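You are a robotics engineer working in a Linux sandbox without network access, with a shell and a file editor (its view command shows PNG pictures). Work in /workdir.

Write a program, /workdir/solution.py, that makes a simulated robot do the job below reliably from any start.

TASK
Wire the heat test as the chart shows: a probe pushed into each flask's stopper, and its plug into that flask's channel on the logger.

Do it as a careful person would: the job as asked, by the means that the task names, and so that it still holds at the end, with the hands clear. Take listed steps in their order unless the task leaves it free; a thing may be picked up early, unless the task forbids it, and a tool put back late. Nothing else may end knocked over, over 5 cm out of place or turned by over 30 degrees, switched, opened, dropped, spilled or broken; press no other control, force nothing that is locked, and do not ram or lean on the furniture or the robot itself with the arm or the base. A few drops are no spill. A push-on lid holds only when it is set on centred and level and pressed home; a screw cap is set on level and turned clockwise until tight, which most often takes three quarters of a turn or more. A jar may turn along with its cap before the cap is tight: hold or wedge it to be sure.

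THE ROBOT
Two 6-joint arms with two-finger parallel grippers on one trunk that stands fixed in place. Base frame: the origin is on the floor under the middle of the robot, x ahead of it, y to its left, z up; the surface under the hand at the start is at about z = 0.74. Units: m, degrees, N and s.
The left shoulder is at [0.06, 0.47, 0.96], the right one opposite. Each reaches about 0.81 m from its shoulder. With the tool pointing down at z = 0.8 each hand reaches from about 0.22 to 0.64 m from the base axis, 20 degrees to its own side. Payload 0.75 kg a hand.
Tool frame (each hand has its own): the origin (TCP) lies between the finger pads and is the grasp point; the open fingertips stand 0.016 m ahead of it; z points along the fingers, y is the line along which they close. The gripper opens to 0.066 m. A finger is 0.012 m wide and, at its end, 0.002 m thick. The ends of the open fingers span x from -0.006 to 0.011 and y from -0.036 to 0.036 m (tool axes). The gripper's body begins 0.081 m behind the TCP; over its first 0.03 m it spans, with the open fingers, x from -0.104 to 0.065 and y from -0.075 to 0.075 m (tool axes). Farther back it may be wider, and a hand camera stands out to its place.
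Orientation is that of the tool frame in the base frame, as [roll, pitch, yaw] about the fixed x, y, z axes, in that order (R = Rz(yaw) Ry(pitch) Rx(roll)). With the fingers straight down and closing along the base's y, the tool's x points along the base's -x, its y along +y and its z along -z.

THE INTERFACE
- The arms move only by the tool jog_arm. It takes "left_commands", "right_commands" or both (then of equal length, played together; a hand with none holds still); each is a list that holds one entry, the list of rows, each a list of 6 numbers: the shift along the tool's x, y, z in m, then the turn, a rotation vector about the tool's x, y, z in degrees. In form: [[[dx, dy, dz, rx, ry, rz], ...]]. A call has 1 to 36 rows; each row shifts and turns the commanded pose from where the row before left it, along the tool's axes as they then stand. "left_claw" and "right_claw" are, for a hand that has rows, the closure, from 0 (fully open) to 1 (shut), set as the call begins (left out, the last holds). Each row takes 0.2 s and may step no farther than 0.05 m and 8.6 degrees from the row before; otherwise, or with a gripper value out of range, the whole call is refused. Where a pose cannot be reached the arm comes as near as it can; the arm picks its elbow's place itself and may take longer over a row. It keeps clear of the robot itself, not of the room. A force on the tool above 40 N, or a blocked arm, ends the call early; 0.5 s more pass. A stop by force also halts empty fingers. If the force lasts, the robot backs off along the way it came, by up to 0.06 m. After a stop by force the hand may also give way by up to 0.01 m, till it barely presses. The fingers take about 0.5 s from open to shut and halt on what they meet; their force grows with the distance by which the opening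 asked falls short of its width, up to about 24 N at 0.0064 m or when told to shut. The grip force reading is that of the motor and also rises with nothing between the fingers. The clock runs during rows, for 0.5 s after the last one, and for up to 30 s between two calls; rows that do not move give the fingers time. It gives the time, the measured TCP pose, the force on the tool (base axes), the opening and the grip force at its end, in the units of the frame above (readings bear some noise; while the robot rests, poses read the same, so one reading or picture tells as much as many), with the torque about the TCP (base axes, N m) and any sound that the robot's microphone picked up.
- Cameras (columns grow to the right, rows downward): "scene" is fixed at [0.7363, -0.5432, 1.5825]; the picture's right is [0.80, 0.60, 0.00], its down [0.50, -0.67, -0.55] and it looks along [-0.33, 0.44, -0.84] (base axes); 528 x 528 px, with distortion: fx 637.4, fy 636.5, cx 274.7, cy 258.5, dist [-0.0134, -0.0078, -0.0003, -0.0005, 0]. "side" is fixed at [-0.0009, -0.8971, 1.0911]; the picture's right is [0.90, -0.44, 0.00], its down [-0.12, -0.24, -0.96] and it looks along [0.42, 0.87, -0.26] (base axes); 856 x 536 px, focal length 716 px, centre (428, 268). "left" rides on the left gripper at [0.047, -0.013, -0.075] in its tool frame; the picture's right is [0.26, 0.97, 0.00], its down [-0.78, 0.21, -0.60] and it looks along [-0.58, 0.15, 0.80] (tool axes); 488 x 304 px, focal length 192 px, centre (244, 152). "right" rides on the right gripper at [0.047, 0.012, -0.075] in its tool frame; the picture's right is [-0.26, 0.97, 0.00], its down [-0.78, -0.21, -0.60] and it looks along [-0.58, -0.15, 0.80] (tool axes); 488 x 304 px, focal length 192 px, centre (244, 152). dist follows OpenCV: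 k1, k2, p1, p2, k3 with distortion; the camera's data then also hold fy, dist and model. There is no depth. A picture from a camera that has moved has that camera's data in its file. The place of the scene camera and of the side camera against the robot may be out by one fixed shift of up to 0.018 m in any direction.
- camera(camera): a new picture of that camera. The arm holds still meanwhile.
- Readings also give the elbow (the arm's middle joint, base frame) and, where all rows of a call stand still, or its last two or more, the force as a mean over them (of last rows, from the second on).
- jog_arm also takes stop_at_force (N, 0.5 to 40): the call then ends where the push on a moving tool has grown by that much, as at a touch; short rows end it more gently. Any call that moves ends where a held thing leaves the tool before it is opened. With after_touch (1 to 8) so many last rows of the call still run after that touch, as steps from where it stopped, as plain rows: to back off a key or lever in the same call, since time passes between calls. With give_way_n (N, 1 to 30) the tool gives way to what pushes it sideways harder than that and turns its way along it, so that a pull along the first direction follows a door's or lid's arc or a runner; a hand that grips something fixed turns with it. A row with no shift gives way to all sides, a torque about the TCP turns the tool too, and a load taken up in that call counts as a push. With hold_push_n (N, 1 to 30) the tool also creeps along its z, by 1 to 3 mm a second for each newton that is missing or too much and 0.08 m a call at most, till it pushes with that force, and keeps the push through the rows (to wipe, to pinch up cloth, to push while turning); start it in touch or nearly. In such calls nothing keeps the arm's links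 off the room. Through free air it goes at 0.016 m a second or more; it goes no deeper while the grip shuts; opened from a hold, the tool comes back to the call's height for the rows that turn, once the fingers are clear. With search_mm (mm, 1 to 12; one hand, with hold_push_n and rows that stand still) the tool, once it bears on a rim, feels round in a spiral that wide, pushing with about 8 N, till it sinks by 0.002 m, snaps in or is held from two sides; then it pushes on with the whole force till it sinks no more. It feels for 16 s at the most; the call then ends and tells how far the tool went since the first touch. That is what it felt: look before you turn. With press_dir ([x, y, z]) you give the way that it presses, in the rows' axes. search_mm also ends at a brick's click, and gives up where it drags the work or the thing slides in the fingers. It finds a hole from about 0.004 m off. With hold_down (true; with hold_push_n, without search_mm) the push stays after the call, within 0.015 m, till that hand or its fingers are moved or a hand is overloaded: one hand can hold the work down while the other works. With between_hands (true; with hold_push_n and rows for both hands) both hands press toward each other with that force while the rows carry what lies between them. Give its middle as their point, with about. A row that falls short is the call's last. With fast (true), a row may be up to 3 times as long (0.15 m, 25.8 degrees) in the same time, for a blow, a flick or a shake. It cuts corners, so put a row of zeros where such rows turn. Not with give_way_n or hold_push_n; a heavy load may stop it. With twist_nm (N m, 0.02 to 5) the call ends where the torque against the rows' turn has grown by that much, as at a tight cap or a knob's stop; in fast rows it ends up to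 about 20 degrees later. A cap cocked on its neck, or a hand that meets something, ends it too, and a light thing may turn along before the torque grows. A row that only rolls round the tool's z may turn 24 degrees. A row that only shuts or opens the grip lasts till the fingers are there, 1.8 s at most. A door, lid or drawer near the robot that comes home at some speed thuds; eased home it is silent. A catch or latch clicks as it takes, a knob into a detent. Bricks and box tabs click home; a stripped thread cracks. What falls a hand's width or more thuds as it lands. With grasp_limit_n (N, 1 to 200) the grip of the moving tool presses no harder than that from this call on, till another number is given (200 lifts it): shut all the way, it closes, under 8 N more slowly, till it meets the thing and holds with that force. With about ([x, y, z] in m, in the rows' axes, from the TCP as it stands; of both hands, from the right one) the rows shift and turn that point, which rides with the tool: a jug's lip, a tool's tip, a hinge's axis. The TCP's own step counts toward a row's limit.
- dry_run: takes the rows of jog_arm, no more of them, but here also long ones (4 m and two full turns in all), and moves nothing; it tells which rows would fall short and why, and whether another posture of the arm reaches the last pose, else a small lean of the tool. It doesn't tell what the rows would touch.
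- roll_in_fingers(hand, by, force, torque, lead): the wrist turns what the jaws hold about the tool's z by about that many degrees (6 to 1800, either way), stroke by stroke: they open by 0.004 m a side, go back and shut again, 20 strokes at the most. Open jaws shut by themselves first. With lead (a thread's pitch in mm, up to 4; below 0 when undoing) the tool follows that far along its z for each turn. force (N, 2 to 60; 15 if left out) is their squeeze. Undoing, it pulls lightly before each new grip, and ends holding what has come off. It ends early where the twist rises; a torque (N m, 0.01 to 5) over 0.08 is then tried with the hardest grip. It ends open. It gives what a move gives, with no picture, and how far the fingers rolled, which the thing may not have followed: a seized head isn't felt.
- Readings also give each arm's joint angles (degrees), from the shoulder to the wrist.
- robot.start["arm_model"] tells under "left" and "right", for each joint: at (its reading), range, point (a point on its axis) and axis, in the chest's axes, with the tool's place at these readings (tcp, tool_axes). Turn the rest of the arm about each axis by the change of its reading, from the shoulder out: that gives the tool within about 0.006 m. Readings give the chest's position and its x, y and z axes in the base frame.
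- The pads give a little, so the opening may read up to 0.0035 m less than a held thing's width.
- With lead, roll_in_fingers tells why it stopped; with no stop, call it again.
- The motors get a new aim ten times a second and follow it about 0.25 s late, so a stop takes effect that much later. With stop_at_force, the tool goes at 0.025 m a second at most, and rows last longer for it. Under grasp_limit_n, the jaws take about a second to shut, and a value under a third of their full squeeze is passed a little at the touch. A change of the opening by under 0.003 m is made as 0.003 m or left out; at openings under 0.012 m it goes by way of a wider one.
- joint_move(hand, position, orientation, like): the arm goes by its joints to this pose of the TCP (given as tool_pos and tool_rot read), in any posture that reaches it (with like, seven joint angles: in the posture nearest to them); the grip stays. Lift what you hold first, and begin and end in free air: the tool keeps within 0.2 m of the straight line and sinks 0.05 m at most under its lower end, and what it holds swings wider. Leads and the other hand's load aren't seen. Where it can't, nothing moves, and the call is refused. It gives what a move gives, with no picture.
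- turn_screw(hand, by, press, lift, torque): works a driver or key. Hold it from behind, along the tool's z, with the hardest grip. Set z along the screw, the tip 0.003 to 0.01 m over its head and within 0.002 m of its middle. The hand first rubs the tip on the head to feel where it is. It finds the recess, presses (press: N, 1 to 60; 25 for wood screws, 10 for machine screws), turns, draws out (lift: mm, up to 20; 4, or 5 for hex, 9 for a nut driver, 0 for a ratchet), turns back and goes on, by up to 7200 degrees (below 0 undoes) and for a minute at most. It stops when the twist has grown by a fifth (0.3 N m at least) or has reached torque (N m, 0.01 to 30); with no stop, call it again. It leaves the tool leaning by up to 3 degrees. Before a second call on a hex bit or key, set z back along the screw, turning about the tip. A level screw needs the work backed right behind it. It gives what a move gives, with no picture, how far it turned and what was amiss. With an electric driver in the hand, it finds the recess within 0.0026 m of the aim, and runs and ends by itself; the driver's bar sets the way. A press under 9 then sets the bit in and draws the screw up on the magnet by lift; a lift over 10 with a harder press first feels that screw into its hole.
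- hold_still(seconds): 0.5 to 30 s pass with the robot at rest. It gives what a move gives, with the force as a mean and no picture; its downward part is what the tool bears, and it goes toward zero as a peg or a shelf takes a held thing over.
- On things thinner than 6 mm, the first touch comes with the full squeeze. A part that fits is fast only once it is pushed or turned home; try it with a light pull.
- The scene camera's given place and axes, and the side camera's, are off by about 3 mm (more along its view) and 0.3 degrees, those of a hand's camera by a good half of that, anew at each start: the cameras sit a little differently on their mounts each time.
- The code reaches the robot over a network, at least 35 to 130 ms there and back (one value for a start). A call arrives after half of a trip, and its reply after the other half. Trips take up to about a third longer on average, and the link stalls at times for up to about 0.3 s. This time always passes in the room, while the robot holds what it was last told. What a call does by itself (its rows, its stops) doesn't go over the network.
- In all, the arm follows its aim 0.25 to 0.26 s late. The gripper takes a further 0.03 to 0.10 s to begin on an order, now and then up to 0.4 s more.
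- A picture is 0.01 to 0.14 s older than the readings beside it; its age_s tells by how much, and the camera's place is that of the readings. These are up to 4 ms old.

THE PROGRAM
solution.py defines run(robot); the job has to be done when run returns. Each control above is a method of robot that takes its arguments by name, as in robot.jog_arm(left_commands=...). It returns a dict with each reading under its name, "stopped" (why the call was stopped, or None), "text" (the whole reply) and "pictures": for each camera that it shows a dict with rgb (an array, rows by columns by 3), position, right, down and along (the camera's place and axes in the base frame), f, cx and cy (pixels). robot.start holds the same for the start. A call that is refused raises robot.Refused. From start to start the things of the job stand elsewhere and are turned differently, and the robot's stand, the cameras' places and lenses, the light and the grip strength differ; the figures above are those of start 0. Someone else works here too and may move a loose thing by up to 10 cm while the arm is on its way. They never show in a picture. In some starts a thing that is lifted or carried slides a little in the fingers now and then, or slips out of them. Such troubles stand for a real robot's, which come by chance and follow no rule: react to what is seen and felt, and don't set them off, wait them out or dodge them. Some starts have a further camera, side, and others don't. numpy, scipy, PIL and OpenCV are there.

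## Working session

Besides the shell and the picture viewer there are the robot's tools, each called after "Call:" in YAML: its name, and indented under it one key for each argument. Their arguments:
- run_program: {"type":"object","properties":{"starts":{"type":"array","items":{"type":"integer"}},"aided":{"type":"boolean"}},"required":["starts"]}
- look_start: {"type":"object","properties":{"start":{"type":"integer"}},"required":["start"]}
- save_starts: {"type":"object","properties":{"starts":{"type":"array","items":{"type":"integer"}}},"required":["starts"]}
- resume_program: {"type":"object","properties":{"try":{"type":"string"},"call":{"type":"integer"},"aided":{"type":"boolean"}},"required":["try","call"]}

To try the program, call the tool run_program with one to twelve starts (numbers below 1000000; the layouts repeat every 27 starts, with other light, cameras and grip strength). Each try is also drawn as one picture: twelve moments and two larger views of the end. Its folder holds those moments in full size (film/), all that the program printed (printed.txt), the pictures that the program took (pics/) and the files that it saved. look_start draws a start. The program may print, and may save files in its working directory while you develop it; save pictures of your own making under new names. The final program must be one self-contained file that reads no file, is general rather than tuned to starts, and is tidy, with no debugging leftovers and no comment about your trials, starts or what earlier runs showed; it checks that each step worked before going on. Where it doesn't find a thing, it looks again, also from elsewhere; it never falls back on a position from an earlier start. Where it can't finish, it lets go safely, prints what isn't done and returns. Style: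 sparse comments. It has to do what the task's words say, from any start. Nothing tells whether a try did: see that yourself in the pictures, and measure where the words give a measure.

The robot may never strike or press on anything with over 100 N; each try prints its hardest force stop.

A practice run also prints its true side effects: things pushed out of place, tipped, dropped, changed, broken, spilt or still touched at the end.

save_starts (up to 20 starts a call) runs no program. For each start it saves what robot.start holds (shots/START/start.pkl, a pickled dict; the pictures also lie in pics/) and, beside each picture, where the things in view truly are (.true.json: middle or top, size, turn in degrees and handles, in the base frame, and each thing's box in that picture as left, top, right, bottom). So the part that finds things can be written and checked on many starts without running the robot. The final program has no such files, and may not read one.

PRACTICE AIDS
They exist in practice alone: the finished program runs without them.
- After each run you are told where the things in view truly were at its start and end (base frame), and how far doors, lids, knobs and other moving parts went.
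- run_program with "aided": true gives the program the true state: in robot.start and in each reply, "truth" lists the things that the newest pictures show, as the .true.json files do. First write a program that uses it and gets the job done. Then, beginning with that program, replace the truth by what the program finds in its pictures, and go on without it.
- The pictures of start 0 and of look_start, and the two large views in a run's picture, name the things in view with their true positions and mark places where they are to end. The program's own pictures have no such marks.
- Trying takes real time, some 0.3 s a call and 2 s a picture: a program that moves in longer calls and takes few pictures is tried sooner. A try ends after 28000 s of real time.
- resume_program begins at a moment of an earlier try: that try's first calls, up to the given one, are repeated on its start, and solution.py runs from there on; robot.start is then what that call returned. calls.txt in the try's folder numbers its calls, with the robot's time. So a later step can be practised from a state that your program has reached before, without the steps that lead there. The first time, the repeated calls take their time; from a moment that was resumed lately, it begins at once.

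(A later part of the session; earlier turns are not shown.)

```bash
cd /workdir && cat src/e_room.py src/f_grasp.py
```

```text
def box_points(low, high, step=0.014):
    """Points on the faces of a box."""
    axes = [np.linspace(a, b, max(2, int((b - a) / step) + 2)) for a, b in zip(low, high)]
    points = np.stack(np.meshgrid(*axes), -1).reshape(-1, 3)
    return points[((points == low) | (points == high)).any(1)]


BODY = np.vstack([box_points((-0.032, -0.076, -0.111), (0.037, 0.076, -0.080), 0.02),
                  box_points((-0.106, -0.022, -0.138), (-0.050, 0.022, -0.094), 0.025),
                  box_points((0.036, -0.026, -0.090), (0.064, 0.026, -0.062), 0.03),
                  box_points((-0.040, -0.040, -0.235), (0.040, 0.040, -0.120), 0.05)])


def finger_points(width):
    return np.array([(0.002 + x * (0.006 + min(0.36 * d, 0.022)), y * (width / 2 + thick), 0.016 - d)
                     for d in (0, 0.005, 0.012, 0.022, 0.035, 0.05, 0.065, 0.08) for x in (-1, 0, 1) for y in (-1, 1)
                     for thick in (0, 0.002 + min(0.5 * d, 0.036))])


def post_distance(points, top, radius):
    return np.maximum(length(points[..., :2] - top[:2]) - radius, points[..., 2] - top[2])


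def rod_distance(points, a, b, radius):
    t = np.clip((points - a) @ (b - a) / ((b - a) @ (b - a)), 0, 1)
    return length(points - a - t[..., None] * (b - a)) - radius


def parked(arm):
    return pose([0.30, 0.42 * arm.sign, 1.08], aimed(0, 0))


class Room:
    """What the hands have to keep clear of."""
    DECK_FRONT, DECK_TOP = 0.18, 0.835

    def __init__(self, arms):
        self.arms = arms
        self.table = 0.74
        self.holes = []
        self.sockets = self.marks = self.chart = None
        self.standing = []
        self.clutter = np.zeros((0, 3))
        self.views = {}

    def other(self, arm):
        return self.arms[arm is self.arms[0]]

    def logger_frame(self):
        """At the middle of the sockets; x leads away from the robot."""
        left = unit((self.sockets[0] - self.sockets[-1]) * [1, 1, 0])
        return pose(self.sockets.mean(0), np.c_[np.cross(left, Z), left, Z])

    def opening(self, kind, index):
        return (self.sockets if kind is PLUG else self.holes)[index]

    def socket_seen(self, shots, spot):
        """Where close, slanting pictures show a socket that was at a spot."""
        rises = np.outer([0, -0.003, 0.003], Z)
        found = [match_logger(shots, shifted(self.logger_frame(), rise), self.marks, 0.2, 10) for rise in rises]
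        best = np.argmax([score for score, _ in found])
        score, motion = found[best]
        if score < 0.28 or length(apply(motion, spot) - spot) > SOCKET_PITCH / 2:
            raise Trouble('the logger has moved')
        return apply(motion, spot) + rises[best]

    def logger_distance(self, points):
        return (abs(apply(inverse(self.logger_frame()), points) - LOGGER_MIDDLE + LOGGER_HEIGHT * Z) - LOGGER_HALF).max(-1)

    def distance(self, points):
        """From points to the nearest thing that stands on the table or belongs to the robot's stand."""
        gaps = [np.maximum(points[..., 0] - self.DECK_FRONT, points[..., 2] - self.DECK_TOP)]
        gaps += [post_distance(points, arm.kin.shoulder + 0.04 * Z, 0.085) for arm in self.arms]
        for hole in self.holes:
            gaps += [post_distance(points, hole, STOPPER_RADIUS),
                     post_distance(points, hole - 0.016 * Z, FLASK_RADIUS + 0.003)]
        gaps += [post_distance(points, self.opening(kind, index) + (kind.body + BOOT) * Z, RADIUS) for kind, index in self.standing]
        if self.sockets is not None:
            gaps.append(self.logger_distance(points))
        if self.chart is not None:
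            foot, normal = self.chart
            gaps.append(np.maximum((points - foot) @ normal, points[..., 2] - foot[2] - 0.28))
        return np.min(gaps, 0)

    def in_sight(self, origin, points):
        """Whether nothing known stands between a camera and these points."""
        lines = points[..., None, :] + np.linspace(0.08, 0.85, 14)[:, None] * (origin - points)[..., None, :]
        return (self.distance(lines) > 0.004).all(-1)

    def clearance(self, arm, q, width, load=None, alone=False):
        """The least gap around the arm, its hand and its load for each row of joint angles."""
        elbow, wrist, tool = arm.kin.joints(q + arm.calibration[:6])
        fingers = finger_points(width) if load is None else np.vstack([finger_points(width), load])
        body = apply(tool, BODY)
        points = np.concatenate([body, apply(tool, fingers)], 1)
        forearm = np.linspace(elbow, wrist, 6, axis=1)
        gaps = [self.distance(points).min(1), self.distance(forearm).min(1) - 0.04,
                body[..., 2].min(1) - self.table, points[..., 2].min(1) - self.table + 0.008]
        if not alone:
            other = self.other(arm)
            elbow, wrist, tool = other.kin.joints(other.q)
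            both = np.concatenate([body[:, ::3], forearm], 1)
            gaps += [rod_distance(both, elbow, wrist, 0.08).min(1), rod_distance(both, wrist, tool[:3, 3], 0.11).min(1)]
        return np.min(gaps, 0)

    def passable(self, arm, stops, load, alone):
        """Whether a path through these joint angles stays clear, with more margin away from its ends."""
        q = np.vstack([np.linspace(a, b, 2 + int(abs(b - a).max() / (2.5 * DEG))) for a, b in zip(stops, stops[1:])])
        gap = self.clearance(arm, q, arm.width, load, alone)
        gone = np.r_[0, np.cumsum(length(np.diff(arm.kin.tool(q)[:, :3, 3], axis=0)))]
        ends = np.minimum(gap[0] + 0.25 * np.maximum(gone - 0.1, 0), gap[-1] + 0.25 * np.maximum(gone[-1] - gone - 0.1, 0))
        return (gap > np.minimum(0.022, 0.75 * ends - 0.002)).all()

    def route(self, arm, T, load=None, tether=None, alone=False):
        """Joint angles that lead over or around what is in the way, or None; tether is a place to stay near."""
        goal = arm.solve(T)

        def detours(T):
            found = [(0, [])]
            for up in (0.04, 0.09, 0.15, 0.22, 0.3):
                for inward in (0, 0.4, 0.8):
                    p = T[:3, 3] + up * Z + inward * ([0.33, 0.3 * arm.sign, 0] - T[:3, 3] * [1, 1, 0])
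                    if tether is not None:
                        slack = max(0.47, length(T[:3, 3] - tether) - 0.3 * up)
                        p = tether + unit(p - tether) * min(length(p - tether), slack)
                    q = arm.solve(pose(p, T[:3, :3]))
                    if arm.kin.room(q) > 2 * DEG and p[2] < 1.16:
                        found.append((length(p - T[:3, 3]), [q]))
            return found

        if arm.kin.room(goal) > 0:
            routes = [(a + b, out + back + [goal]) for a, out in detours(arm.tool()) for b, back in detours(T)]
            for _, stops in sorted(routes, key=lambda route: route[0]):
                if self.passable(arm, [arm.q] + stops, load, alone):
                    return stops

    def travel(self, arm, T, load=None, tether=None):
        """Carry the hand to a pose, if need be after moving the other hand aside or going back the way it came."""
        other, stops = self.other(arm), self.route(arm, T, load, tether)
        if not stops and not other.holds():
            self.follow(other, self.route(other, parked(other)) or [], 0.035)
            stops = self.route(arm, T, load, tether)
        while not stops and arm.trail and self.clearance(arm, arm.q[None], arm.width, load) < 0.03:
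            arm.move(arm.trail.pop(), 0.02)
            stops = self.route(arm, T, load, tether)
        if not stops:
            raise Trouble(f'no free way for the {arm.side} hand')
        self.follow(arm, stops, 0.035 if load is None else 0.022)

    def follow(self, arm, stops, step):
        arm.trail = [arm.q]
        for q in stops:
            arm.move(q, step)
            arm.trail.append(q)

    def rise(self, arm):
        """Lift low fingers straight up, out of any loop of lead that they have dipped into."""
        height = arm.tool()[2, 3] - self.table
        for goal in (0.15, 0.11, 0.06):
            q = arm.solve(backed_off(arm.tool(), goal - height))
            if height < goal - 0.02 and arm.kin.room(q) > 0 and (goal < 0.1 or self.passable(arm, [arm.q, q], None, False)):
                return arm.move(q, 0.015)

    def park(self, arm):
        self.travel(arm, parked(arm))

    def viewpoint(self, arm, points, used):
        """The hand pose, away from the used ones, that shows most of these points on the table; and which it shows."""
        if arm not in self.views:
            x, y, z, yaw, tilt = (v.ravel() for v in np.meshgrid(
                np.arange(0.26, 0.62, 0.07), np.arange(-0.05, 0.56, 0.075), (0.22, 0.28, 0.34),
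                np.radians([-90, -45, 0, 45, 90]), np.radians([-35, -15, 10])))
            T = pose(np.c_[x, arm.sign * y, self.table + z], aimed(yaw, tilt))
            T = T[arm.kin.room(arm.solve(T)) > 10 * DEG]
            self.views[arm] = T[self.clearance(arm, arm.solve(T), arm.OPENING, alone=True) > 0.05]
        T = self.views[arm]
        cameras = T @ arm.eye()
        sights = cameras[:, None, :3, 3] - points
        shows = (length(sights) < 0.43) & (unit(sights)[..., 2] > 0.7)
        for corner in 0.036 * heading(np.arange(4) * np.pi / 2):
            local = apply(inverse(cameras), points + corner)
            shows &= arm.lens.free(arm.lens.centre + arm.lens.f * local[..., :2] / np.maximum(local[..., 2:], 1e-3))
        view, point = np.nonzero(shows)
        shows[view, point] = self.in_sight(cameras[view, :3, 3], points[point])
        worth = (shows * (1 + 0.1 / length(sights))).sum(1) - 0.2 * abs(arm.solve(T) - arm.q).max(1)
        best = np.argsort(-worth)[:200]
        worth[best] += 100 * (self.clearance(arm, arm.solve(T[best]), arm.OPENING, alone=not self.other(arm).holds()) > 0.03)
        for earlier in used:
            worth[length(cameras[:, :3, 3] - earlier) < 0.07] = -np.inf
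        return T[worth.argmax()], shows[worth.argmax()]

    def look_at(self, arm, points, used):
        """A picture of some of these points from a new side, or None; and the points that it does not show."""
        T, shown = self.viewpoint(arm, points, used)
        if not shown.any():
            return None, points[:0]
        if arm.width < arm.OPENING - 0.005:
            arm.jaws(arm.OPENING)
        self.travel(arm, T)
        shot = arm.shoot()
        used.append(shot.origin)
        return shot, points[~shown]

    def follow_logger(self, arm):
        """Bring the logger's place up to date."""
        shots, used = [], []
        for spread in (1, 1, 2, 2, 3, 3):
            points = level_sheet(LOGGER_MIDDLE, spread * LOGGER_HALF[:2], 0.03).reshape(-1, 3)
            shot, _ = self.look_at(arm, apply(self.logger_frame(), points), used)
            if not shot:
                continue
            shots.append(shot)
            score, motion = match_logger(shots, self.logger_frame(), self.marks, *((0.4, 120) if spread > 1 else (0.26, 40)))
            if score > 0.38:
                moved = apply(motion, self.sockets)
                if length(moved - self.sockets).max() > 0.005:
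                    self.sockets = moved
                return
        raise Trouble('the logger was not found')


Grasp = namedtuple('Grasp', 'tilt bank skew depth')
Hold = namedtuple('Hold', 'front axis')
Held = namedtuple('Held', 'number grasp hold')
GAPE, NARROW = 0.027, 0.019
FINGERTIPS = 0.016 * Z
SETBACK = 0.014
WORKING_TILTS = 43, 46, 40
MM = 4  # samples in a millimetre of a strip


def grasp_pose(kind, centre, axis, grasp):
    """The tool pose for a grasp, with the camera on the side of the tip; also where the part then lies in the hand."""
    tilt, bank, skew, depth = (np.asarray(v, float) for v in grasp)
    R = aimed(np.arctan2(axis[..., 1], axis[..., 0]) + np.pi + skew, -tilt, bank)
    along = np.stack([np.cos(tilt), 0 * tilt, np.sin(tilt)], -1)
    share = ramp(tilt, 0, 25 * DEG)[..., None]
    pinch = FINGERTIPS + (0.002 - 0.006 * share) * X - depth[..., None] * np.cross(along, Y)
    setback = kind.body / 2 + share * (SETBACK - kind.body / 2)
    T = pose(centre + axis * (kind.body / 2 - setback) - (R @ pinch[..., None])[..., 0], R)
    return T, Hold(pinch + setback * along, along)


def peering(arm, T, height):
    """A pose above a grasp from which the camera sees the part between the fingers."""
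    return backed_off(T, height) @ pose(-0.1 * arm.sign * height * Y)


def part_points(kind, front, axis):
    return front + np.linspace(-kind.body - BOOT, kind.pin, 9)[:, None] * axis


def grasp_depth(bank, gape):
    """How far past a part's axis the fingertips get before the lower one meets the table."""
    return np.minimum((RADIUS - (gape / 2 - 0.0025) * np.sin(abs(bank))) / np.cos(bank), 0.0055)


def grasp_choices(working):
    """Grasps with the tilts that suit an insertion or, if none are given, any that will do to shift a part; best first."""
    tilts, banks, skews = (working, (0, 8, 15, 21), (0, 6)) if working else (
        (-20, 0, 20, 35), (0, 10, 20, 28, 35), (0, 12, 24))
    rows = np.array([(t, b * i, s * j) for t in tilts for b in banks for s in skews
                     for i in (1, -1)[:1 + (b > 0)] for j in (1, -1)[:1 + (s > 0)]], float)
    cost = abs(rows - [tilts[0] if working else 15, 0, 0]) @ [1.5 if working else 0.3, 1.2, 1]
    tilt, bank, skew = np.radians(rows[np.argsort(cost)]).T
    return Grasp(tilt, bank, skew, grasp_depth(bank, GAPE)), np.sort(cost)


def plan_grasp(room, arm, kind, part, others, working, failed):
    """The cheapest grasp that is in reach and free of collision, with its cost; None if there is none."""
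    grasps, cost = grasp_choices(working)
    for grasp in failed:
        cost = cost + 20 * np.exp(-(length(np.transpose(grasps[:3]) - grasp[:3]) / (12 * DEG)) ** 2)
    T, _ = grasp_pose(kind, part.centre, part.axis, grasps)
    q, above = arm.solve(T), arm.solve(peering(arm, T, 0.05))
    slack = np.minimum(arm.kin.room(q), arm.kin.room(above))
    ok = np.flatnonzero(slack > 4 * DEG)
    if not len(ok):
        return None
    gap = np.minimum(*(room.clearance(arm, joints[ok], GAPE, alone=True) for joints in (q, above)))
    cost = cost[ok] + 2000 * np.maximum(0.012 - gap, 0) + np.maximum(12 - slack[ok] / DEG, 0)
    hand = apply(T[ok], np.vstack([finger_points(GAPE), BODY]))
    for other in others:
        near = rod_distance(hand, other.centre - 0.018 * other.axis, other.centre + 0.018 * other.axis, RADIUS).min(1)
        cost += 4000 * np.maximum(0.002 - near, 0)
    cost[gap < 0.0045] = np.inf
    best = cost.argmin()
    return (Grasp(*(v[ok[best]] for v in grasps)), cost[best]) if np.isfinite(cost[best]) else None


def lead_distance(points, part):
    """From points to the first stretch of a part's lead."""
    return rod_distance(points, part.centre - 0.03 * part.axis, part.centre - 0.2 * part.axis, 0)


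def plan_place(loose, number, grasp, tether):
    """Where to lay a held part, near its old place, so that it is easy to take and leaves little slack to a tether."""
    room, arm, kind, part, others = loose.room, loose.arm, loose.kind, loose.parts[number], loose.others(number)
    x, y, angle = (v.ravel() for v in np.meshgrid(
        np.arange(0.24, 0.5, 0.02), np.arange(0.08, 0.51, 0.02), np.radians(np.arange(15, 121, 15))))
    centre, axis = np.c_[x, arm.sign * y, np.full(len(x), room.table + RADIUS)], heading(arm.sign * angle)
    spine = centre[:, None] + np.linspace(-0.04, kind.body / 2 + kind.pin, 6)[:, None] * axis[:, None]
    cost = length(centre - part.centre) + 0.02 * length(axis - part.axis) + 0.08 * length(axis - arm.sign * Y)
    cost += 10 * np.maximum(0.02 - room.distance(spine).min(1), 0)
    things = np.vstack([room.clutter] + [part_points(kind, p.centre + p.axis * kind.body / 2, p.axis) for p in others])
    if len(things):
        cost += 10 * np.maximum(0.035 - KDTree(things).query(spine)[0].min(1), 0)
    for other in others:
        cost += 5 * np.maximum(0.025 - lead_distance(centre, other), 0)
    leads = find_leads(loose.shots, room.table)
    leads = leads[rod_distance(leads, part.centre + 0.03 * part.axis, part.centre - 0.08 * part.axis, 0.015) > 0]
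    if len(leads):
        cost += 5 * np.maximum(0.02 - KDTree(leads).query(spine[:, 1:4])[0].min(1), 0)
    for place in loose.laid[number]:
        cost += 0.15 * np.exp(-(length(centre - place) / 0.05) ** 2)
    if tether is not None:
        slack = SPAN - length(centre - tether)
        cost += 20 * np.maximum(-slack, 0) + 1.3 * np.maximum(slack - 0.03, 0)
    # The springy lead may swing the part round once it is let go.
    working = Grasp(*(v[0] for v in grasp_choices(loose.tilts)[0]))
    for way, swing, refusal in ((grasp, 0, np.inf), (working, 0, np.inf), (working, -25, 0.12), (working, 25, 0.12)):
        T = grasp_pose(kind, centre, axis @ turn(Z, swing * DEG), way)[0]
        slack = np.minimum(*(arm.kin.room(arm.solve(backed_off(T, up))) for up in (0, 0.05)))
        ok = (slack > 4 * DEG) & np.isfinite(cost)
        if ok.any():
            gap = room.clearance(arm, arm.solve(backed_off(T[ok], 0.015 if way is grasp else 0.003)), GAPE, alone=True)
            cost[ok] += np.minimum(refusal, np.maximum(12 * DEG - slack[ok], 0) + 40 * np.maximum(0.014 - gap, 0))
        cost[~ok] += refusal
    return Part(centre[cost.argmin()], axis[cost.argmin()], part.score) if np.isfinite(cost.min()) else part


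def plan_hold_out(room, arm, grasp, anchor):
    """A hand pose that holds a probe up with its lead drawn out from an anchor."""
    away, up, swing = (v.ravel() for v in np.radians(np.meshgrid(np.arange(95, 131, 5), np.arange(6, 31, 4), np.arange(-45, 46, 15))))
    centre = anchor + SPAN * (heading(away) * np.cos(up)[:, None] + np.sin(up)[:, None] * Z)
    T, hold = grasp_pose(PROBE, centre, heading(away + swing), grasp)
    cost = 2 * abs(away - 105 * DEG) + abs(up - 20 * DEG) + 0.3 * abs(swing)
    ok = np.flatnonzero(arm.kin.room(arm.solve(T)) > 8 * DEG)
    if len(ok):
        ok = ok[room.clearance(arm, arm.solve(T[ok]), arm.width, part_points(PROBE, *hold), alone=True) > 0.03]
    if not len(ok):
        raise Trouble('no free place to hold a probe')
    debug('hold out', centre[ok[cost[ok].argmin()]].round(2), round(cost[ok].min(), 2))
    return T[ok[cost[ok].argmin()]]


def window(profile, first, last):
    """Means over a window that runs from first to last samples ahead, along the first axis."""
    return np.roll(ndimage.uniform_filter1d(profile, last - first + 1, 0), -((first + last + 1) // 2), 0)


def part_strip(shots, kind, hold):
    """Points of the tool frame along and across a part, and how each picture shows them."""
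    strip = sheet(hold.front - (kind.body + 0.04) * hold.axis - 0.012 * Y, hold.axis, Y,
                  (kind.body + kind.pin + 0.07, 0.0241), 0.001 / MM)
    rgb = np.stack([shot.sample(apply(shot.tool, strip)) for shot in shots], 2)
    tone = ndimage.gaussian_filter(np.sqrt(rgb), (1, 1, 0, 0))
    return strip, rgb, tone, np.median(length(window(tone, 1, MM) - window(tone, -MM, -1)), -1)


def rear_rim(kind, rgb, tone, step):
    """Row and lane of a strip at which the black boot meets the body."""
    light = ndimage.uniform_filter1d(np.median(tone.max(-1), -1), 2 * MM, 1)
    cable = ndimage.maximum_filter1d(np.median(orange(rgb), -1), 3 * MM, 1)
    rim = np.minimum(window(light, MM, 5 * MM), window(light, 1, MM)) - np.maximum(
        window(light, -MM, -1), window(light, -9 * MM, -MM))
    rim = rim * (0.3 + window(cable, -17 * MM, -14 * MM))
    rim = ndimage.uniform_filter1d(rim, 5 * MM, 1)[22 * MM:58 * MM, 8 * MM:16 * MM]
    if rim.max() < 1:
        raise Trouble(f'the {kind.name} is not seen between the fingers')
    row, lane = np.add(np.unravel_index(rim.argmax(), rim.shape), (22 * MM, 8 * MM))
    return row - MM + step[row - MM:row + MM, lane - MM:lane + MM + 1].mean(1).argmax(), lane


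def rear_shift(shots, kind, hold):
    """How far a part's rear end lies behind where the hold puts it."""
    return 0.04 - rear_rim(kind, *part_strip(shots, kind, hold)[1:])[0] / MM / 1000


def along_pin(shots, kind, hold):
    """The hold, shifted and swung sideways to where the pictures show the pin."""
    strip, _, tone, _ = part_strip(shots, kind, hold)
    ridge = np.minimum(*(length(tone - np.roll(tone, k * 3 * MM, 1)) for k in (-1, 1)))
    ridge = ndimage.uniform_filter1d(np.minimum(ridge, 3).mean(-1), 2 * MM, 1)
    offset, slope, ahead = np.meshgrid(np.linspace(-2, 2, 17), np.linspace(-0.2, 0.2, 41), np.linspace(0.25, 0.85, 40) * kind.pin * 1000)
    lanes = 12 + offset + slope * (ahead + SETBACK * 1000)
    score = ndimage.map_coordinates(ridge, [(kind.body * 1000 + 40 + ahead) * MM, lanes * MM], order=1).mean(-1)
    best = (score - 0.1 * offset[..., 0] ** 2 - 10 * slope[..., 0] ** 2).argmax()
    offset, slope = offset[..., 0].flat[best] / 1000, slope[..., 0].flat[best]
    debug('pin', round(offset * 1e3, 1), round(slope / DEG, 1), round(score.flat[best], 2))
    return Hold(hold.front + (offset + slope * SETBACK) * Y, unit(hold.axis + slope * Y))


def landmarks(shots, kind, hold):
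    """Points of the tool frame in line with a held part's rear rim, front rim and tip; and how plain the tip was."""
    strip, rgb, tone, step = part_strip(shots, kind, hold)
    row, lane = rear_rim(kind, rgb, tone, step)
    first = row + round((kind.body * 1000 - 2) * MM)
    shoulders = step[first:first + 9 * MM][:, lane + np.r_[-4 * MM:-3 * MM + 1, 3 * MM:4 * MM + 1]]
    front = first + shoulders.mean(1).argmax()
    shaft, ahead = window(tone, -4 * MM, -MM), window(tone, 2, 2 * MM)
    sides = [np.roll(shaft, k * 3 * MM, 1) for k in (-1, 1)]
    end = np.min([length(shaft - other) for other in sides + [ahead]], 0) + length(window(tone, -MM, -1) - window(tone, 1, MM))
    end = np.median(end - np.mean([length(side - ahead) for side in sides], 0), -1)
    end = ndimage.gaussian_filter(end, (0.5, 2)) * np.exp(-(np.linspace(-12, 12, end.shape[1]) / 3) ** 2)
    first = front + round(kind.pin * 600 * MM)
    end = end[first:first + round(kind.pin * 700 * MM)]
    tip = tuple(np.add(np.unravel_index(end.argmax(), end.shape), (first, 0)))
    debug('marks', np.round(np.array([(row, lane), (front, lane), tip]) / MM - [kind.body * 1000 + 40, 12], 2).tolist(), round(end.max(), 1))
    return np.array([strip[row, lane], strip[front, lane], strip[tip]]), end.max()


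def measure_hold(shots, kind, hold):
    """Where the held part lies in the hand, starting from where it was thought to be; and whether its tip was seen."""
    eye, hold = shots[0].arm.eye()[:3, 3], along_pin(shots, kind, hold)
    marks, plainness = landmarks(shots, kind, hold)
    ways = np.array([hold.axis, Y, np.cross(Y, hold.axis)])

    def moved(x):
        axis = rotation(x[3] * Y) @ unit(hold.axis + x[4] * Y)
        return Hold(hold.front + x[:3] @ ways + SETBACK * (axis - hold.axis), axis)

    def misses(x, doubt):
        front, axis = moved(x)
        up = np.cross(Y, axis)
        points = np.array([front - (kind.body + 0.0003) * axis + 0.0072 * up, front + 0.0061 * up,
                           front + (kind.pin - 0.0003) * axis])
        off = np.cross(unit(points - eye), unit(marks - eye)) / [[0.02, 0.003, 0.02], [0.02, 0.005, 0.02], [doubt] * 3]
        return np.r_[off.ravel(), x / [0.004, 0.001, 0.0012, 4 * DEG, 2 * DEG]]

    with_tip, without = (least_squares(misses, np.zeros(5), x_scale=[0.001] * 3 + [0.02] * 2, args=[doubt])
                         for doubt in (0.002, 1))
    tip_seen = plainness > 3.3 and with_tip.cost - without.cost < min(plainness - 2, 6)
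    debug('hold', (with_tip.x[:3] * 1e3).round(1), (with_tip.x[3:] / DEG).round(1), round(with_tip.cost, 1), round(without.cost, 1), tip_seen)
    return moved((with_tip if tip_seen else without).x), tip_seen


def stands_proud(shot, kind, spot):
    """How much higher than home a part stands in the opening at a spot."""
    into_hand = inverse(shot.tool)
    return rear_shift([shot], kind, Hold(apply(into_hand, spot), into_hand[:3, :3] @ -Z))
```

```bash
cd /workdir && cat src/g_fit.py src/i_job.py
```

```text
def upright(yaw, hold):
    """The hand's orientation that points a held part straight down."""
    R = aimed(yaw, np.arctan2(hold.axis[0], hold.axis[2]))
    return rotation(np.cross(R @ hold.axis, -Z)) @ R


def approaches(arm, kind, spot, hold):
    """Yaws from which a held part might go into an opening, the degrees of joint travel each leaves, and its joint angles."""
    yaws = np.radians(np.arange(-60, 61, 5))
    R = np.array([upright(yaw, hold) for yaw in yaws])
    high, low = (arm.solve(placed(hold.front, spot + up * Z, R)) for up in (kind.pin + 0.02, 0.008))
    return yaws, np.minimum(arm.kin.room(high), arm.kin.room(low)) / DEG, low


def working_tilts(arm, kind, spot):
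    """The tilts of grasp, best first, with which a part reaches an opening at ease."""
    slack = {tilt: approaches(arm, kind, spot, grasp_pose(kind, Z, X, Grasp(tilt * DEG, 0, 0, 0.005))[1])[1].max()
             for tilt in WORKING_TILTS + (38,)}
    return [tilt for tilt in slack if slack[tilt] > min(17, max(slack.values()) - 3)][:3]


def lead_over(room, arm, stopper):
    """A point, in a stopper's frame, of a lead that hangs in the probe's way; None unless three views agree on one."""
    disc = level_sheet(np.zeros(3), 0.012, 0.0015).reshape(-1, 3)
    column = disc[length(disc) < 0.0106] + np.arange(0.002, 0.045, 0.0015)[:, None, None] * Z
    points = np.vstack([column + t * (Z - 0.8 * X) for t in (0, 0.01, 0.02)]).reshape(-1, 3)
    arm.jaws(arm.OPENING)
    for side, up, tilt in ((1, 0.05, 45), (-1, 0.05, 45), (0, 0.085, 38)):
        room.travel(arm, stopper @ placed(FINGERTIPS, np.array([-0.085, 0.035 * side, up]), aimed(-side * 15 * DEG, tilt * DEG)))
        shot, places = arm.shoot(), apply(stopper, points)
        points = points[shot.sees(places) & (orange(shot.sample(places)) > 0.7)]
        debug('over', len(points), shot.sees(places).mean().round(2))
        if len(points) < 10:
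            return None
    return points[points[:, 2] >= np.median(points[:, 2])].mean(0)


def clear_stopper(room, arm, hole):
    """Move any lead that hangs over a stopper round its front, to the side that is away from the logger."""
    x, y, _ = hole - arm.kin.shoulder
    stopper, back = pose(hole, turn(Z, 0.5 * np.arctan2(y, x))), np.array([-0.04, 0, 0.03])
    for _ in range(3):
        lead = lead_over(room, arm, stopper)
        if lead is None:
            return
        debug('lead over hole', (lead * 1e3).round())
        grip, aside = (placed(FINGERTIPS - 0.01 * Z, np.r_[place, max(lead[2], 0.016)], aimed(0, 50 * DEG))
                       for place in (lead[:2], (-0.028, 0.029)))
        arm.jaws(0.04)
        room.travel(arm, stopper @ shifted(grip, back))
        arm.glide(stopper @ grip)
        arm.jaws(0)
        debug('width', arm.width)
        if arm.width < 0.006:
            arm.glide(stopper @ aside)
        arm.jaws(GAPE if arm.width < 0.006 else 0.045)
        arm.glide(shifted(arm.tool(), stopper[:3, :3] @ back))


class Fitting:
    """Puts the part that an arm holds into the opening at a spot."""

    def __init__(self, room, arm, kind, spot, hold, tip_seen):
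        self.room, self.arm, self.kind, self.spot = room, arm, kind, spot
        self.sag, self.tip_seen, self.rear = arm.sag(), tip_seen, 0
        yaws, slack, low = approaches(arm, kind, spot, hold)
        ok = np.flatnonzero(slack > 2)
        if not len(ok):
            raise Trouble(f'the opening for a {kind.name} is out of reach')
        gap = room.clearance(arm, low[ok], GAPE, alone=True)
        self.yaw = yaws[ok[(np.minimum(slack[ok], 25) - 0.2 * abs(yaws[ok] / DEG) + 3000 * np.minimum(gap, 0.008)).argmax()]]
        self.ahead, self.aside = heading(self.yaw), heading(self.yaw + arm.sign * np.pi / 2)
        self.take(hold)
        debug('yaw', round(self.yaw / DEG), 'slack', slack[yaws == self.yaw].round(), 'gap', gap[yaws[ok] == self.yaw])

    def take(self, hold):
        self.hold, self.tip, self.R = hold, hold.front + self.kind.pin * hold.axis, upright(self.yaw, hold)
        if not 0.007 < (hold.front - FINGERTIPS + 0.004 * X) @ hold.axis < self.kind.body - 0.006:
            raise Trouble(f'a {self.kind.name} has slid in the fingers')

    def where(self):
        return apply(self.arm.tool(), self.tip)

    def local(self, v):
        return (np.array([self.ahead, self.aside, Z]) @ v * 1e3).round(1)

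    def at(self, place):
        return placed(self.tip, place, self.R)

    def hovering(self):
        """A pose well above the opening."""
        T = self.at(self.spot + np.outer([0.13, 0.1, 0.07], Z) - 0.04 * self.ahead)
        return T[(self.arm.kin.room(self.arm.solve(T)) > 3 * DEG).argmax()]

    def swing_in(self, tether):
        """Come to the opening from the side of the lead's other end, so that the lead trails clear of the pin."""
        load = part_points(self.kind, *self.hold)
        for before in (0.1, 0.07):
            T = self.at(self.spot + 0.05 * Z - before * self.ahead - 0.07 * self.aside)
            stops = self.room.route(self.arm, T, load, tether)
            if stops:
                return self.room.follow(self.arm, stops, 0.022)

    def line_up(self, tether, short):
        """Hold the tip before plain ground beside the opening and measure both; None if one is in doubt."""
        shots = []
        sight = self.R @ unit(self.tip - self.arm.eye()[:3, 3])
        aside = np.sign(self.kind.beside) * (self.kind.opening[0] * 1.7 + 0.006) * self.aside
        for side, back in ((1, 0.05), (-0.9, 0.04), (1, 0.03)):
            T = self.at(self.spot + side * aside - back * sight - short * self.kind.pin * self.ahead)
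            if not shots:
                self.room.travel(self.arm, T, part_points(self.kind, *self.hold), tether)
            self.arm.glide(T)
            shots.append(self.arm.shoot())
        if not self.arm.holds():
            raise Trouble(f'a {self.kind.name} has slipped out')
        hold, tip_seen = measure_hold(shots, self.kind, self.hold)
        moved = length(hold.front + self.kind.pin * hold.axis - self.tip)
        debug('tip moved', round(moved * 1e3, 1), tip_seen, self.tip_seen)
        if tip_seen or moved > 0.003 or not self.tip_seen:
            self.take(hold)
            self.tip_seen = tip_seen
        self.rear = rear_shift(shots, self.kind, self.hold)
        near = self.spot
        if self.kind is PLUG:
            near = self.room.socket_seen(shots, self.spot)
            if length(near - self.spot) > 0.01:
                shift = (near - self.spot) * [1, 1, 0]
                self.room.sockets, self.spot = self.room.sockets + shift, self.spot + shift
                return None
        seen = [(shot, find_spot(shot, near, self.kind.opening, 0.009, 3)) for shot in shots]
        debug('spots', [None if s is None else ((s - self.spot) * 1e3).round(1).tolist()[:2] for _, s in seen])
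        seen = [(shot.origin, unit(spot - shot.origin)) for shot, spot in seen if spot is not None]
        if len(seen) >= 2 and self.tip_seen and moved < 0.006:
            return np.median([origin + ray * (ray @ (self.spot - origin)) for origin, ray in seen], 0)

    def press(self, axis, force, by):
        """Step down while bearing on the tip with a force; returns how far it sank."""
        arm, start = self.arm, self.where()
        T = self.at(np.r_[(start + axis)[:2] / 2, start[2] - by])
        arm.move(arm.solve(T), 0.006, self.sag + arm.sag_under(self.tip, force))
        return (start - self.where())[2]

    def tap(self, place, floor):
        """Let the tip down on a place; True if it goes on to the floor instead of bearing."""
        self.arm.glide(self.at(place + 0.008 * Z))
        self.arm.settle(self.at(place + 0.005 * Z), self.tip, 0.0015, 2)
        self.sag, pressed = self.arm.sag(), 0
        while pressed < (0.005 if self.arm.force[2] > 5 else 0.01) and self.where()[2] > floor:
            if self.arm.losing_grip():
                self.lift_off()
                raise Trouble(f'a {self.kind.name} is slipping')
            height = self.where()[2] - 0.0018
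            self.arm.glide(self.at(np.r_[place[:2], height]), 0.004)
            pressed = max(0, pressed + min(self.where()[2] - height, 0.002))
        debug('tap', self.local(self.where() - place), self.arm.force)
        return self.where()[2] <= floor

    def lift_off(self):
        self.arm.relax(self.sag)
        self.arm.glide(self.at(self.where() + 0.005 * Z))

    def find_mouth(self, spot):
        """Touch down beside the opening, and see from there where the tip has to go; None if the part has shifted."""
        if self.tap(spot + self.kind.beside * self.aside - 0.06 * self.kind.pin * self.ahead, spot[2] - 0.008):
            self.lift_off()
            return None
        level, shot = self.where()[2], self.arm.shoot()
        self.lift_off()
        sight = unit(spot - shot.origin)
        mouth = find_spot(shot, spot + sight * (level - spot[2]) / sight[2], self.kind.opening, 0.005, 3)
        shift = rear_shift([shot], self.kind, self.hold) - self.rear
        debug('mouth', None if mouth is None else self.local(mouth - spot), 'shift', round(shift * 1e3, 1))
        return mouth if abs(shift) < 0.0015 and level < spot[2] + 0.005 else None

    def feel_for(self, mouth, doubt):
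        """Tap where the opening is likeliest, ruling out each place that bears; True once the tip is in."""
        spring = (0.0007 + 0.022 * self.kind.pin) * unit((self.arm.kin.shoulder - mouth) * [1, 1, 0])
        points, floor = level_sheet(mouth, 0.007, 0.00025), mouth[2] - self.kind.play
        chance = np.exp(-(length(points - mouth - np.mean([spring] + self.arm.offsets, 0)) / doubt) ** 2)
        for _ in range(6):
            place = points.reshape(-1, 3)[ndimage.gaussian_filter(chance, 3).argmax()]
            self.tap(place, floor)
            for force in (5, 6, 7, 8):
                if floor < self.where()[2] < mouth[2] - 0.3 * self.kind.play and length((self.where() - place)[:2]) < 0.003:
                    self.press(self.where(), -force * Z, self.kind.play / 2)
                    debug('  chamfer', self.local(self.where() - mouth))
            debug('  aim', self.local(place - mouth), 'at', self.local(self.where() - mouth))
            if length((self.where() - place)[:2]) > 0.0045:  # the part has turned in the fingers
                self.lift_off()
                return False
            if self.where()[2] <= floor:
                self.spot = place
                self.arm.offsets.append(((place + self.where()) / 2 - mouth) * [1, 1, 0])
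                return True
            chance *= 1 - 0.85 * np.exp(-(length((points - (place + self.where()) / 2)[..., :2]) / 0.0011) ** 4)
            self.lift_off()
        return False

    def enter(self, tether):
        """Get the tip into the opening, whose place is then known."""
        for short, doubt in zip((0.12, 0.12, 0.02, 0.22, 0.12), (0.0019, 0.0028, 0.0022, 0.0036, 0.0028)):
            spot = self.line_up(tether, short)
            mouth = None if spot is None else self.find_mouth(spot)
            if mouth is not None and self.feel_for(mouth, doubt):
                return
        raise Trouble(f'a {self.kind.name} did not find its opening')

    def push(self):
        """Push straight down, rocking the part when it sticks; True if it snapped home."""
        force, sunk, snapped = 3, 0.002, False
        for step in range(70):
            rock = 0.4 * max(force - 7, 0) * heading(self.yaw + np.pi + 2.4 * step)
            sunk = self.press(self.spot, rock - force * Z, np.clip(1.5 * sunk, 0.001, 0.005))
            force = max(0, force + 3 - 1200 * sunk)
            short = self.where()[2] - self.spot[2] + self.kind.pin
            debug('  push', self.local(self.where() - self.spot), self.arm.force, round(force), (rotation_vector(self.arm.tool()[:3, :3] @ self.R.T) / DEG).round(1), self.arm.snapped)
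            if length((self.where() - self.spot)[:2]) > 0.008:
                self.lift_off()
                raise Trouble(f'a {self.kind.name} went past its opening')
            if snapped or short < -0.005 or force > (17 if short < 0.001 else 27) or length(self.arm.force) > 32:
                break
            snapped = self.arm.snapped
        return snapped or self.arm.snapped

    def let_go(self):
        """Open the fingers and draw them back from around the standing part."""
        self.arm.relax(self.sag)
        self.arm.jaws(GAPE)
        self.arm.glide(shifted(self.arm.tool(), 0.004 * Z - 0.03 * self.ahead))
        self.arm.glide(shifted(self.arm.tool(), 0.01 * Z - 0.04 * self.ahead), 0.02)

    def seat(self):
        """Push the part home and let go; take a new grip and push again while it stands proud."""
        snapped, before = False, np.inf
        for _ in range(4):
            snapped |= self.push()
            self.let_go()
            self.arm.jaws(self.arm.OPENING)
            try:
                proud = stands_proud(self.arm.shoot(), self.kind, self.spot)
            except Trouble:
                if snapped:
                    return True
                raise
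            debug('seat', snapped, round(proud * 1e3, 1))
            if proud < 0.0015 + 0.0006 * snapped or (snapped and before - 0.001 < proud < 0.004):
                return True
            before = proud
            T = self.at(self.spot + (proud - self.kind.pin) * Z)
            self.arm.jaws(GAPE)
            self.arm.glide(shifted(T, 0.002 * Z - 0.025 * self.ahead))
            self.arm.glide(T)
            self.arm.settle(T, self.hold.front, 0.001)
            self.sag = self.arm.sag()
            self.arm.jaws(0)
        self.let_go()
        return False


# x, y, z, yaw, tilt and bank of the left hand; the right one mirrors them.
SURVEY = [(0.30, 0.20, 1.05, 0, -10, 0), (0.40, 0.16, 1.04, -30, -15, 0), (0.42, 0.14, 1.00, -15, 20, 0),
          (0.34, 0.20, 1.00, 10, 35, 0), (0.42, 0.30, 1.08, -35, 30, 0), (0.36, 0.36, 1.12, -40, 0, -20),
          (0.42, 0.40, 1.02, 0, -15, 0), (0.28, 0.40, 1.00, 20, -20, 0), (0.30, 0.30, 0.98, -70, -35, 0),
          (0.38, 0.26, 1.00, -90, -45, 0), (0.36, 0.18, 1.06, -90, -20, 20), (0.30, 0.14, 1.10, -45, 5, 15)]


def sweep(arm, offset):
    """Pictures of the table from many sides."""
    arm.jaws(arm.OPENING)
    shots = [arm.shoot()]
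    for x, y, z, yaw, tilt, bank in SURVEY:
        R = aimed(arm.sign * yaw * DEG, tilt * DEG, arm.sign * bank * DEG)
        q = arm.solve(pose(np.add([x, y, z], offset) * [1, arm.sign, 1], R))
        if arm.kin.room(q) > -4 * DEG:
            arm.move(q, 0.035)
            shots.append(arm.shoot())
    return shots


def attempt(step, *args):
    """Run a step that the job can do without."""
    try:
        step(*args)
    except Trouble as trouble:
        print(f'Going on although {trouble}.')


class Job:
    def __init__(self, robot):
        self.arms = self.left, self.right = [Arm(robot, side) for side in ('left', 'right')]
        self.room = Room(self.arms)
        self.probes = self.plugs = None
        self.wiring = []
        self.partner = {}
        self.plugged = {}
        self.tries = Counter()
        self.undone = []

    def survey(self):
        """Calibrate both arms, find the logger, the flasks and the leads, and read the chart."""
        for arm in self.arms:
            arm.move(arm.solve(parked(arm)), 0.035)
        for offset in ((0, 0, 0), (0.015, -0.03, 0.01), (-0.02, 0.03, 0.015), (0, -0.06, 0.02)):
            self.room, shots = Room(self.arms), []
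            for arm in self.arms:
                shots += sweep(arm, offset)
                self.room.park(arm)
            try:
                return self.understand(shots)
            except Trouble as trouble:
                print(f'Looking again: {trouble}.')
        raise Trouble('the bench could not be made out')

    def understand(self, shots):
        room, points = self.room, calibrate(self.arms, shots)
        room.sockets = find_sockets(shots, np.array([0.52, -0.08, room.table + LOGGER_HEIGHT]), (0.17, 0.42))
        if room.sockets is None:
            raise Trouble('the logger was not found')
        room.table = np.median(room.sockets[:, 2]) - LOGGER_HEIGHT
        holes = find_flasks(shots, np.array([0.54, 0.22, room.table + FLASK_HEIGHT]), (0.16, 0.36))
        room.holes = sorted(holes, key=lambda hole: length(hole - room.sockets[0]))
        room.chart = find_chart(points, room.logger_frame())
        room.marks = top_marks(shots, room.logger_frame(), 0.14)[0]
        room.clutter = find_clutter(shots, room.table)
        self.wiring = read_chart(shots, room)
        self.probes, self.plugs = Loose(room, PROBE, self.left), Loose(room, PLUG, self.right)
        for loose in (self.probes, self.plugs):
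            loose.note(shots, len(self.wiring))
        debug('table', room.table, 'wiring', np.array(self.wiring).T.tolist(), [[p.centre[:2].round(3).tolist() for p in l.parts.values()] for l in (self.probes, self.plugs)])

    def tether(self, probe):
        """Where the other end of a probe's lead is held fast, if it is."""
        for socket, number in self.plugged.items():
            if number == probe:
                return self.room.sockets[socket] + (PLUG.body + BOOT) * Z
        return self.plugs.where() if self.plugs.held else None

    def next_plug(self):
        """The plug in sight whose lead lies farthest back, unless another lead runs along it or it has given trouble."""
        plugs = self.plugs

        def cost(number):
            centre = plugs.parts[number].centre
            crowded = any(lead_distance(centre, other) < 0.02 for other in plugs.others(number))
            back = self.probes.parts[self.partner[number]].centre[0] + 0.08 if number in self.partner else centre[0]
            return 0.1 * crowded + 0.04 * self.tries[number] + plugs.awkward(number) - back

        if not plugs.scan([]) and not plugs.scan(plugs.parts):
            raise Trouble('a plug was not found')
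        return min(plugs.seen, key=cost)

    def tug(self):
        """Lift the held plug until one probe follows; returns that probe's number."""
        probes, plugs = self.probes, self.plugs
        free = [n for n in probes.parts if n not in self.partner.values()]
        if len(free) == 1:
            return free[0]
        for rise in (0.05, 0.04, 0.04, 0.03, 0.03):
            before, known = dict(probes.parts), probes.seen
            away = unit((plugs.where() - np.mean([before[n].centre for n in free], 0)) * [0.3, 1, 0])
            plugs.carry(shifted(self.right.tool(), 0.018 * away + rise * Z))
            known = known & probes.scan(free)
            gone = {n: (probes.parts[n].centre - before[n].centre) @ away for n in free}
            first, second = sorted(free, key=gone.get)[::-1][:2]
            if known >= {first, second} and gone[second] > max(0.009, 0.4 * gone[first]):
                self.tries[plugs.held.number] += 4
                raise Trouble('another lead lies on the one that was lifted')
            if known >= set(free) and 0.009 < gone[first] < 0.06 and gone[second] < 0.4 * gone[first]:
                return first
        plugs.failed[plugs.held.number].append(plugs.held.grasp)
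        raise Trouble('no single probe followed a plug')

    def draw_out(self, probe):
        """Move the held plug out of the other hand's way, and pull its probe into the open if it lies awkwardly."""
        probes, plugs = self.probes, self.plugs
        aside, height = probes.parts[probe].centre[1] - 0.48, self.room.table + 0.08
        if plugs.where()[1] > aside + 0.03:
            plugs.carry(plugs.outward([0.34, aside, height]))
        probes.locate(probe)
        for _ in range(2):
            x, y, _ = probes.parts[probe].centre
            stays_near = length([x, y - 0.06] - self.left.kin.shoulder[:2]) < 0.62
            if probes.awkward(probe) and (stays_near or not probes.plan(probe, False)):
                front = 0.28 if x > 0.36 else 0.42
                plugs.carry(plugs.outward([front, y - np.sqrt(max((SPAN + 0.14) ** 2 - (x - front) ** 2, 0)), height]))
                probes.locate(probe)

    def carry_lead(self, probe_pose, plug_pose):
        """Carry both ends of a lead in turns, the probe going ahead as far as the lead allows."""

        def apart(left, right):
            return length((self.left.tool(left) - self.right.tool(right))[:3, 3])

        probe_way, plug_way = self.probes.way(probe_pose, plug_pose[:3, 3]), self.plugs.way(plug_pose, self.probes.where())
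        while probe_way or plug_way:
            if probe_way and plug_way:
                ahead = apart(probe_way[0], self.right.q) < max(SPAN + 0.01, apart(self.left.q, plug_way[0]))
            else:
                ahead = bool(probe_way)
            loose, way = (self.probes, probe_way) if ahead else (self.plugs, plug_way)
            loose.arm.move(way.pop(0), 0.022)
            debug('  carry', loose.kind.name, loose.where().round(2), round(length(self.probes.where() - self.plugs.where()), 2), loose.arm.force)
            loose.check_lead()

    def plug_in(self, socket):
        """Take a lead by both ends; the probe is held out, so that the lead hangs clear of the logger."""
        room, probes, plugs = self.room, self.probes, self.plugs
        probes.scan(probes.parts)
        room.follow_logger(self.right)
        plug = self.next_plug()
        self.tries[plug] += 1
        plugs.take(plug)
        if plug not in self.partner:
            self.partner[plug] = self.tug()
            debug('partner', self.partner)
        probe, fitting = self.partner[plug], plugs.fitting(socket)
        self.draw_out(probe)
        probes.take(probe, plugs.where(), working=False)
        anchor = fitting.spot + (PLUG.body + BOOT) * Z
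        self.carry_lead(plan_hold_out(room, self.left, probes.held.grasp, anchor), fitting.hovering())
        home = plugs.insert(fitting, socket, probes.where())
        self.plugged[socket] = probe
        attempt(room.park, self.right)
        return home

    def probe_in(self, socket, flask):
        probes, probe = self.probes, self.plugged[socket]
        tether = self.tether(probe)
        if not probes.held:
            probes.locate(probe)
        probes.take(probe, tether)
        fitting = probes.fitting(flask)
        fitting.swing_in(tether)
        return probes.insert(fitting, flask, tether)

    def free_hands(self):
        """Put down or let go of whatever the fingers have."""
        for loose in (self.probes, self.plugs):
            for _ in range(3):
                if loose.held:
                    attempt(loose.lay_down, self.tether(loose.held.number) if loose is self.probes else None)
            if loose.held or loose.arm.width < GAPE - 0.005:
                attempt(loose.release)
            attempt(self.room.rise, loose.arm)

    def persist(self, what, step, *args):
        """Try a step until it works, and note it if it does not."""
        for _ in range(8):
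            try:
                if step(*args):
                    return
                break
            except Trouble as trouble:
                print(f'Trying again with {what}: {trouble}.')
                self.free_hands()
        self.undone.append(what)

    def wire(self):
        for socket, flask in self.wiring:
            self.plugs.prepare(socket)
            self.probes.prepare(flask)
            if any(kind is PROBE and index > flask for kind, index in self.room.standing):
                attempt(clear_stopper, self.room, self.left, self.room.holes[flask])
                self.free_hands()
            self.persist(f'the plug for socket {socket + 1}', self.plug_in, socket)
            if socket in self.plugged:
                self.persist(f'the probe for socket {socket + 1}', self.probe_in, socket, flask)
        for arm in self.arms:
            attempt(self.room.park, arm)


def run(robot):
    job = Job(robot)
    try:
        job.survey()
    except Trouble as trouble:
        print(f'Nothing is wired: {trouble}.')
        return
    job.wire()
    print('Not done: ' + ', '.join(job.undone) + '.' if job.undone else 'All leads are wired as the chart shows.')
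```

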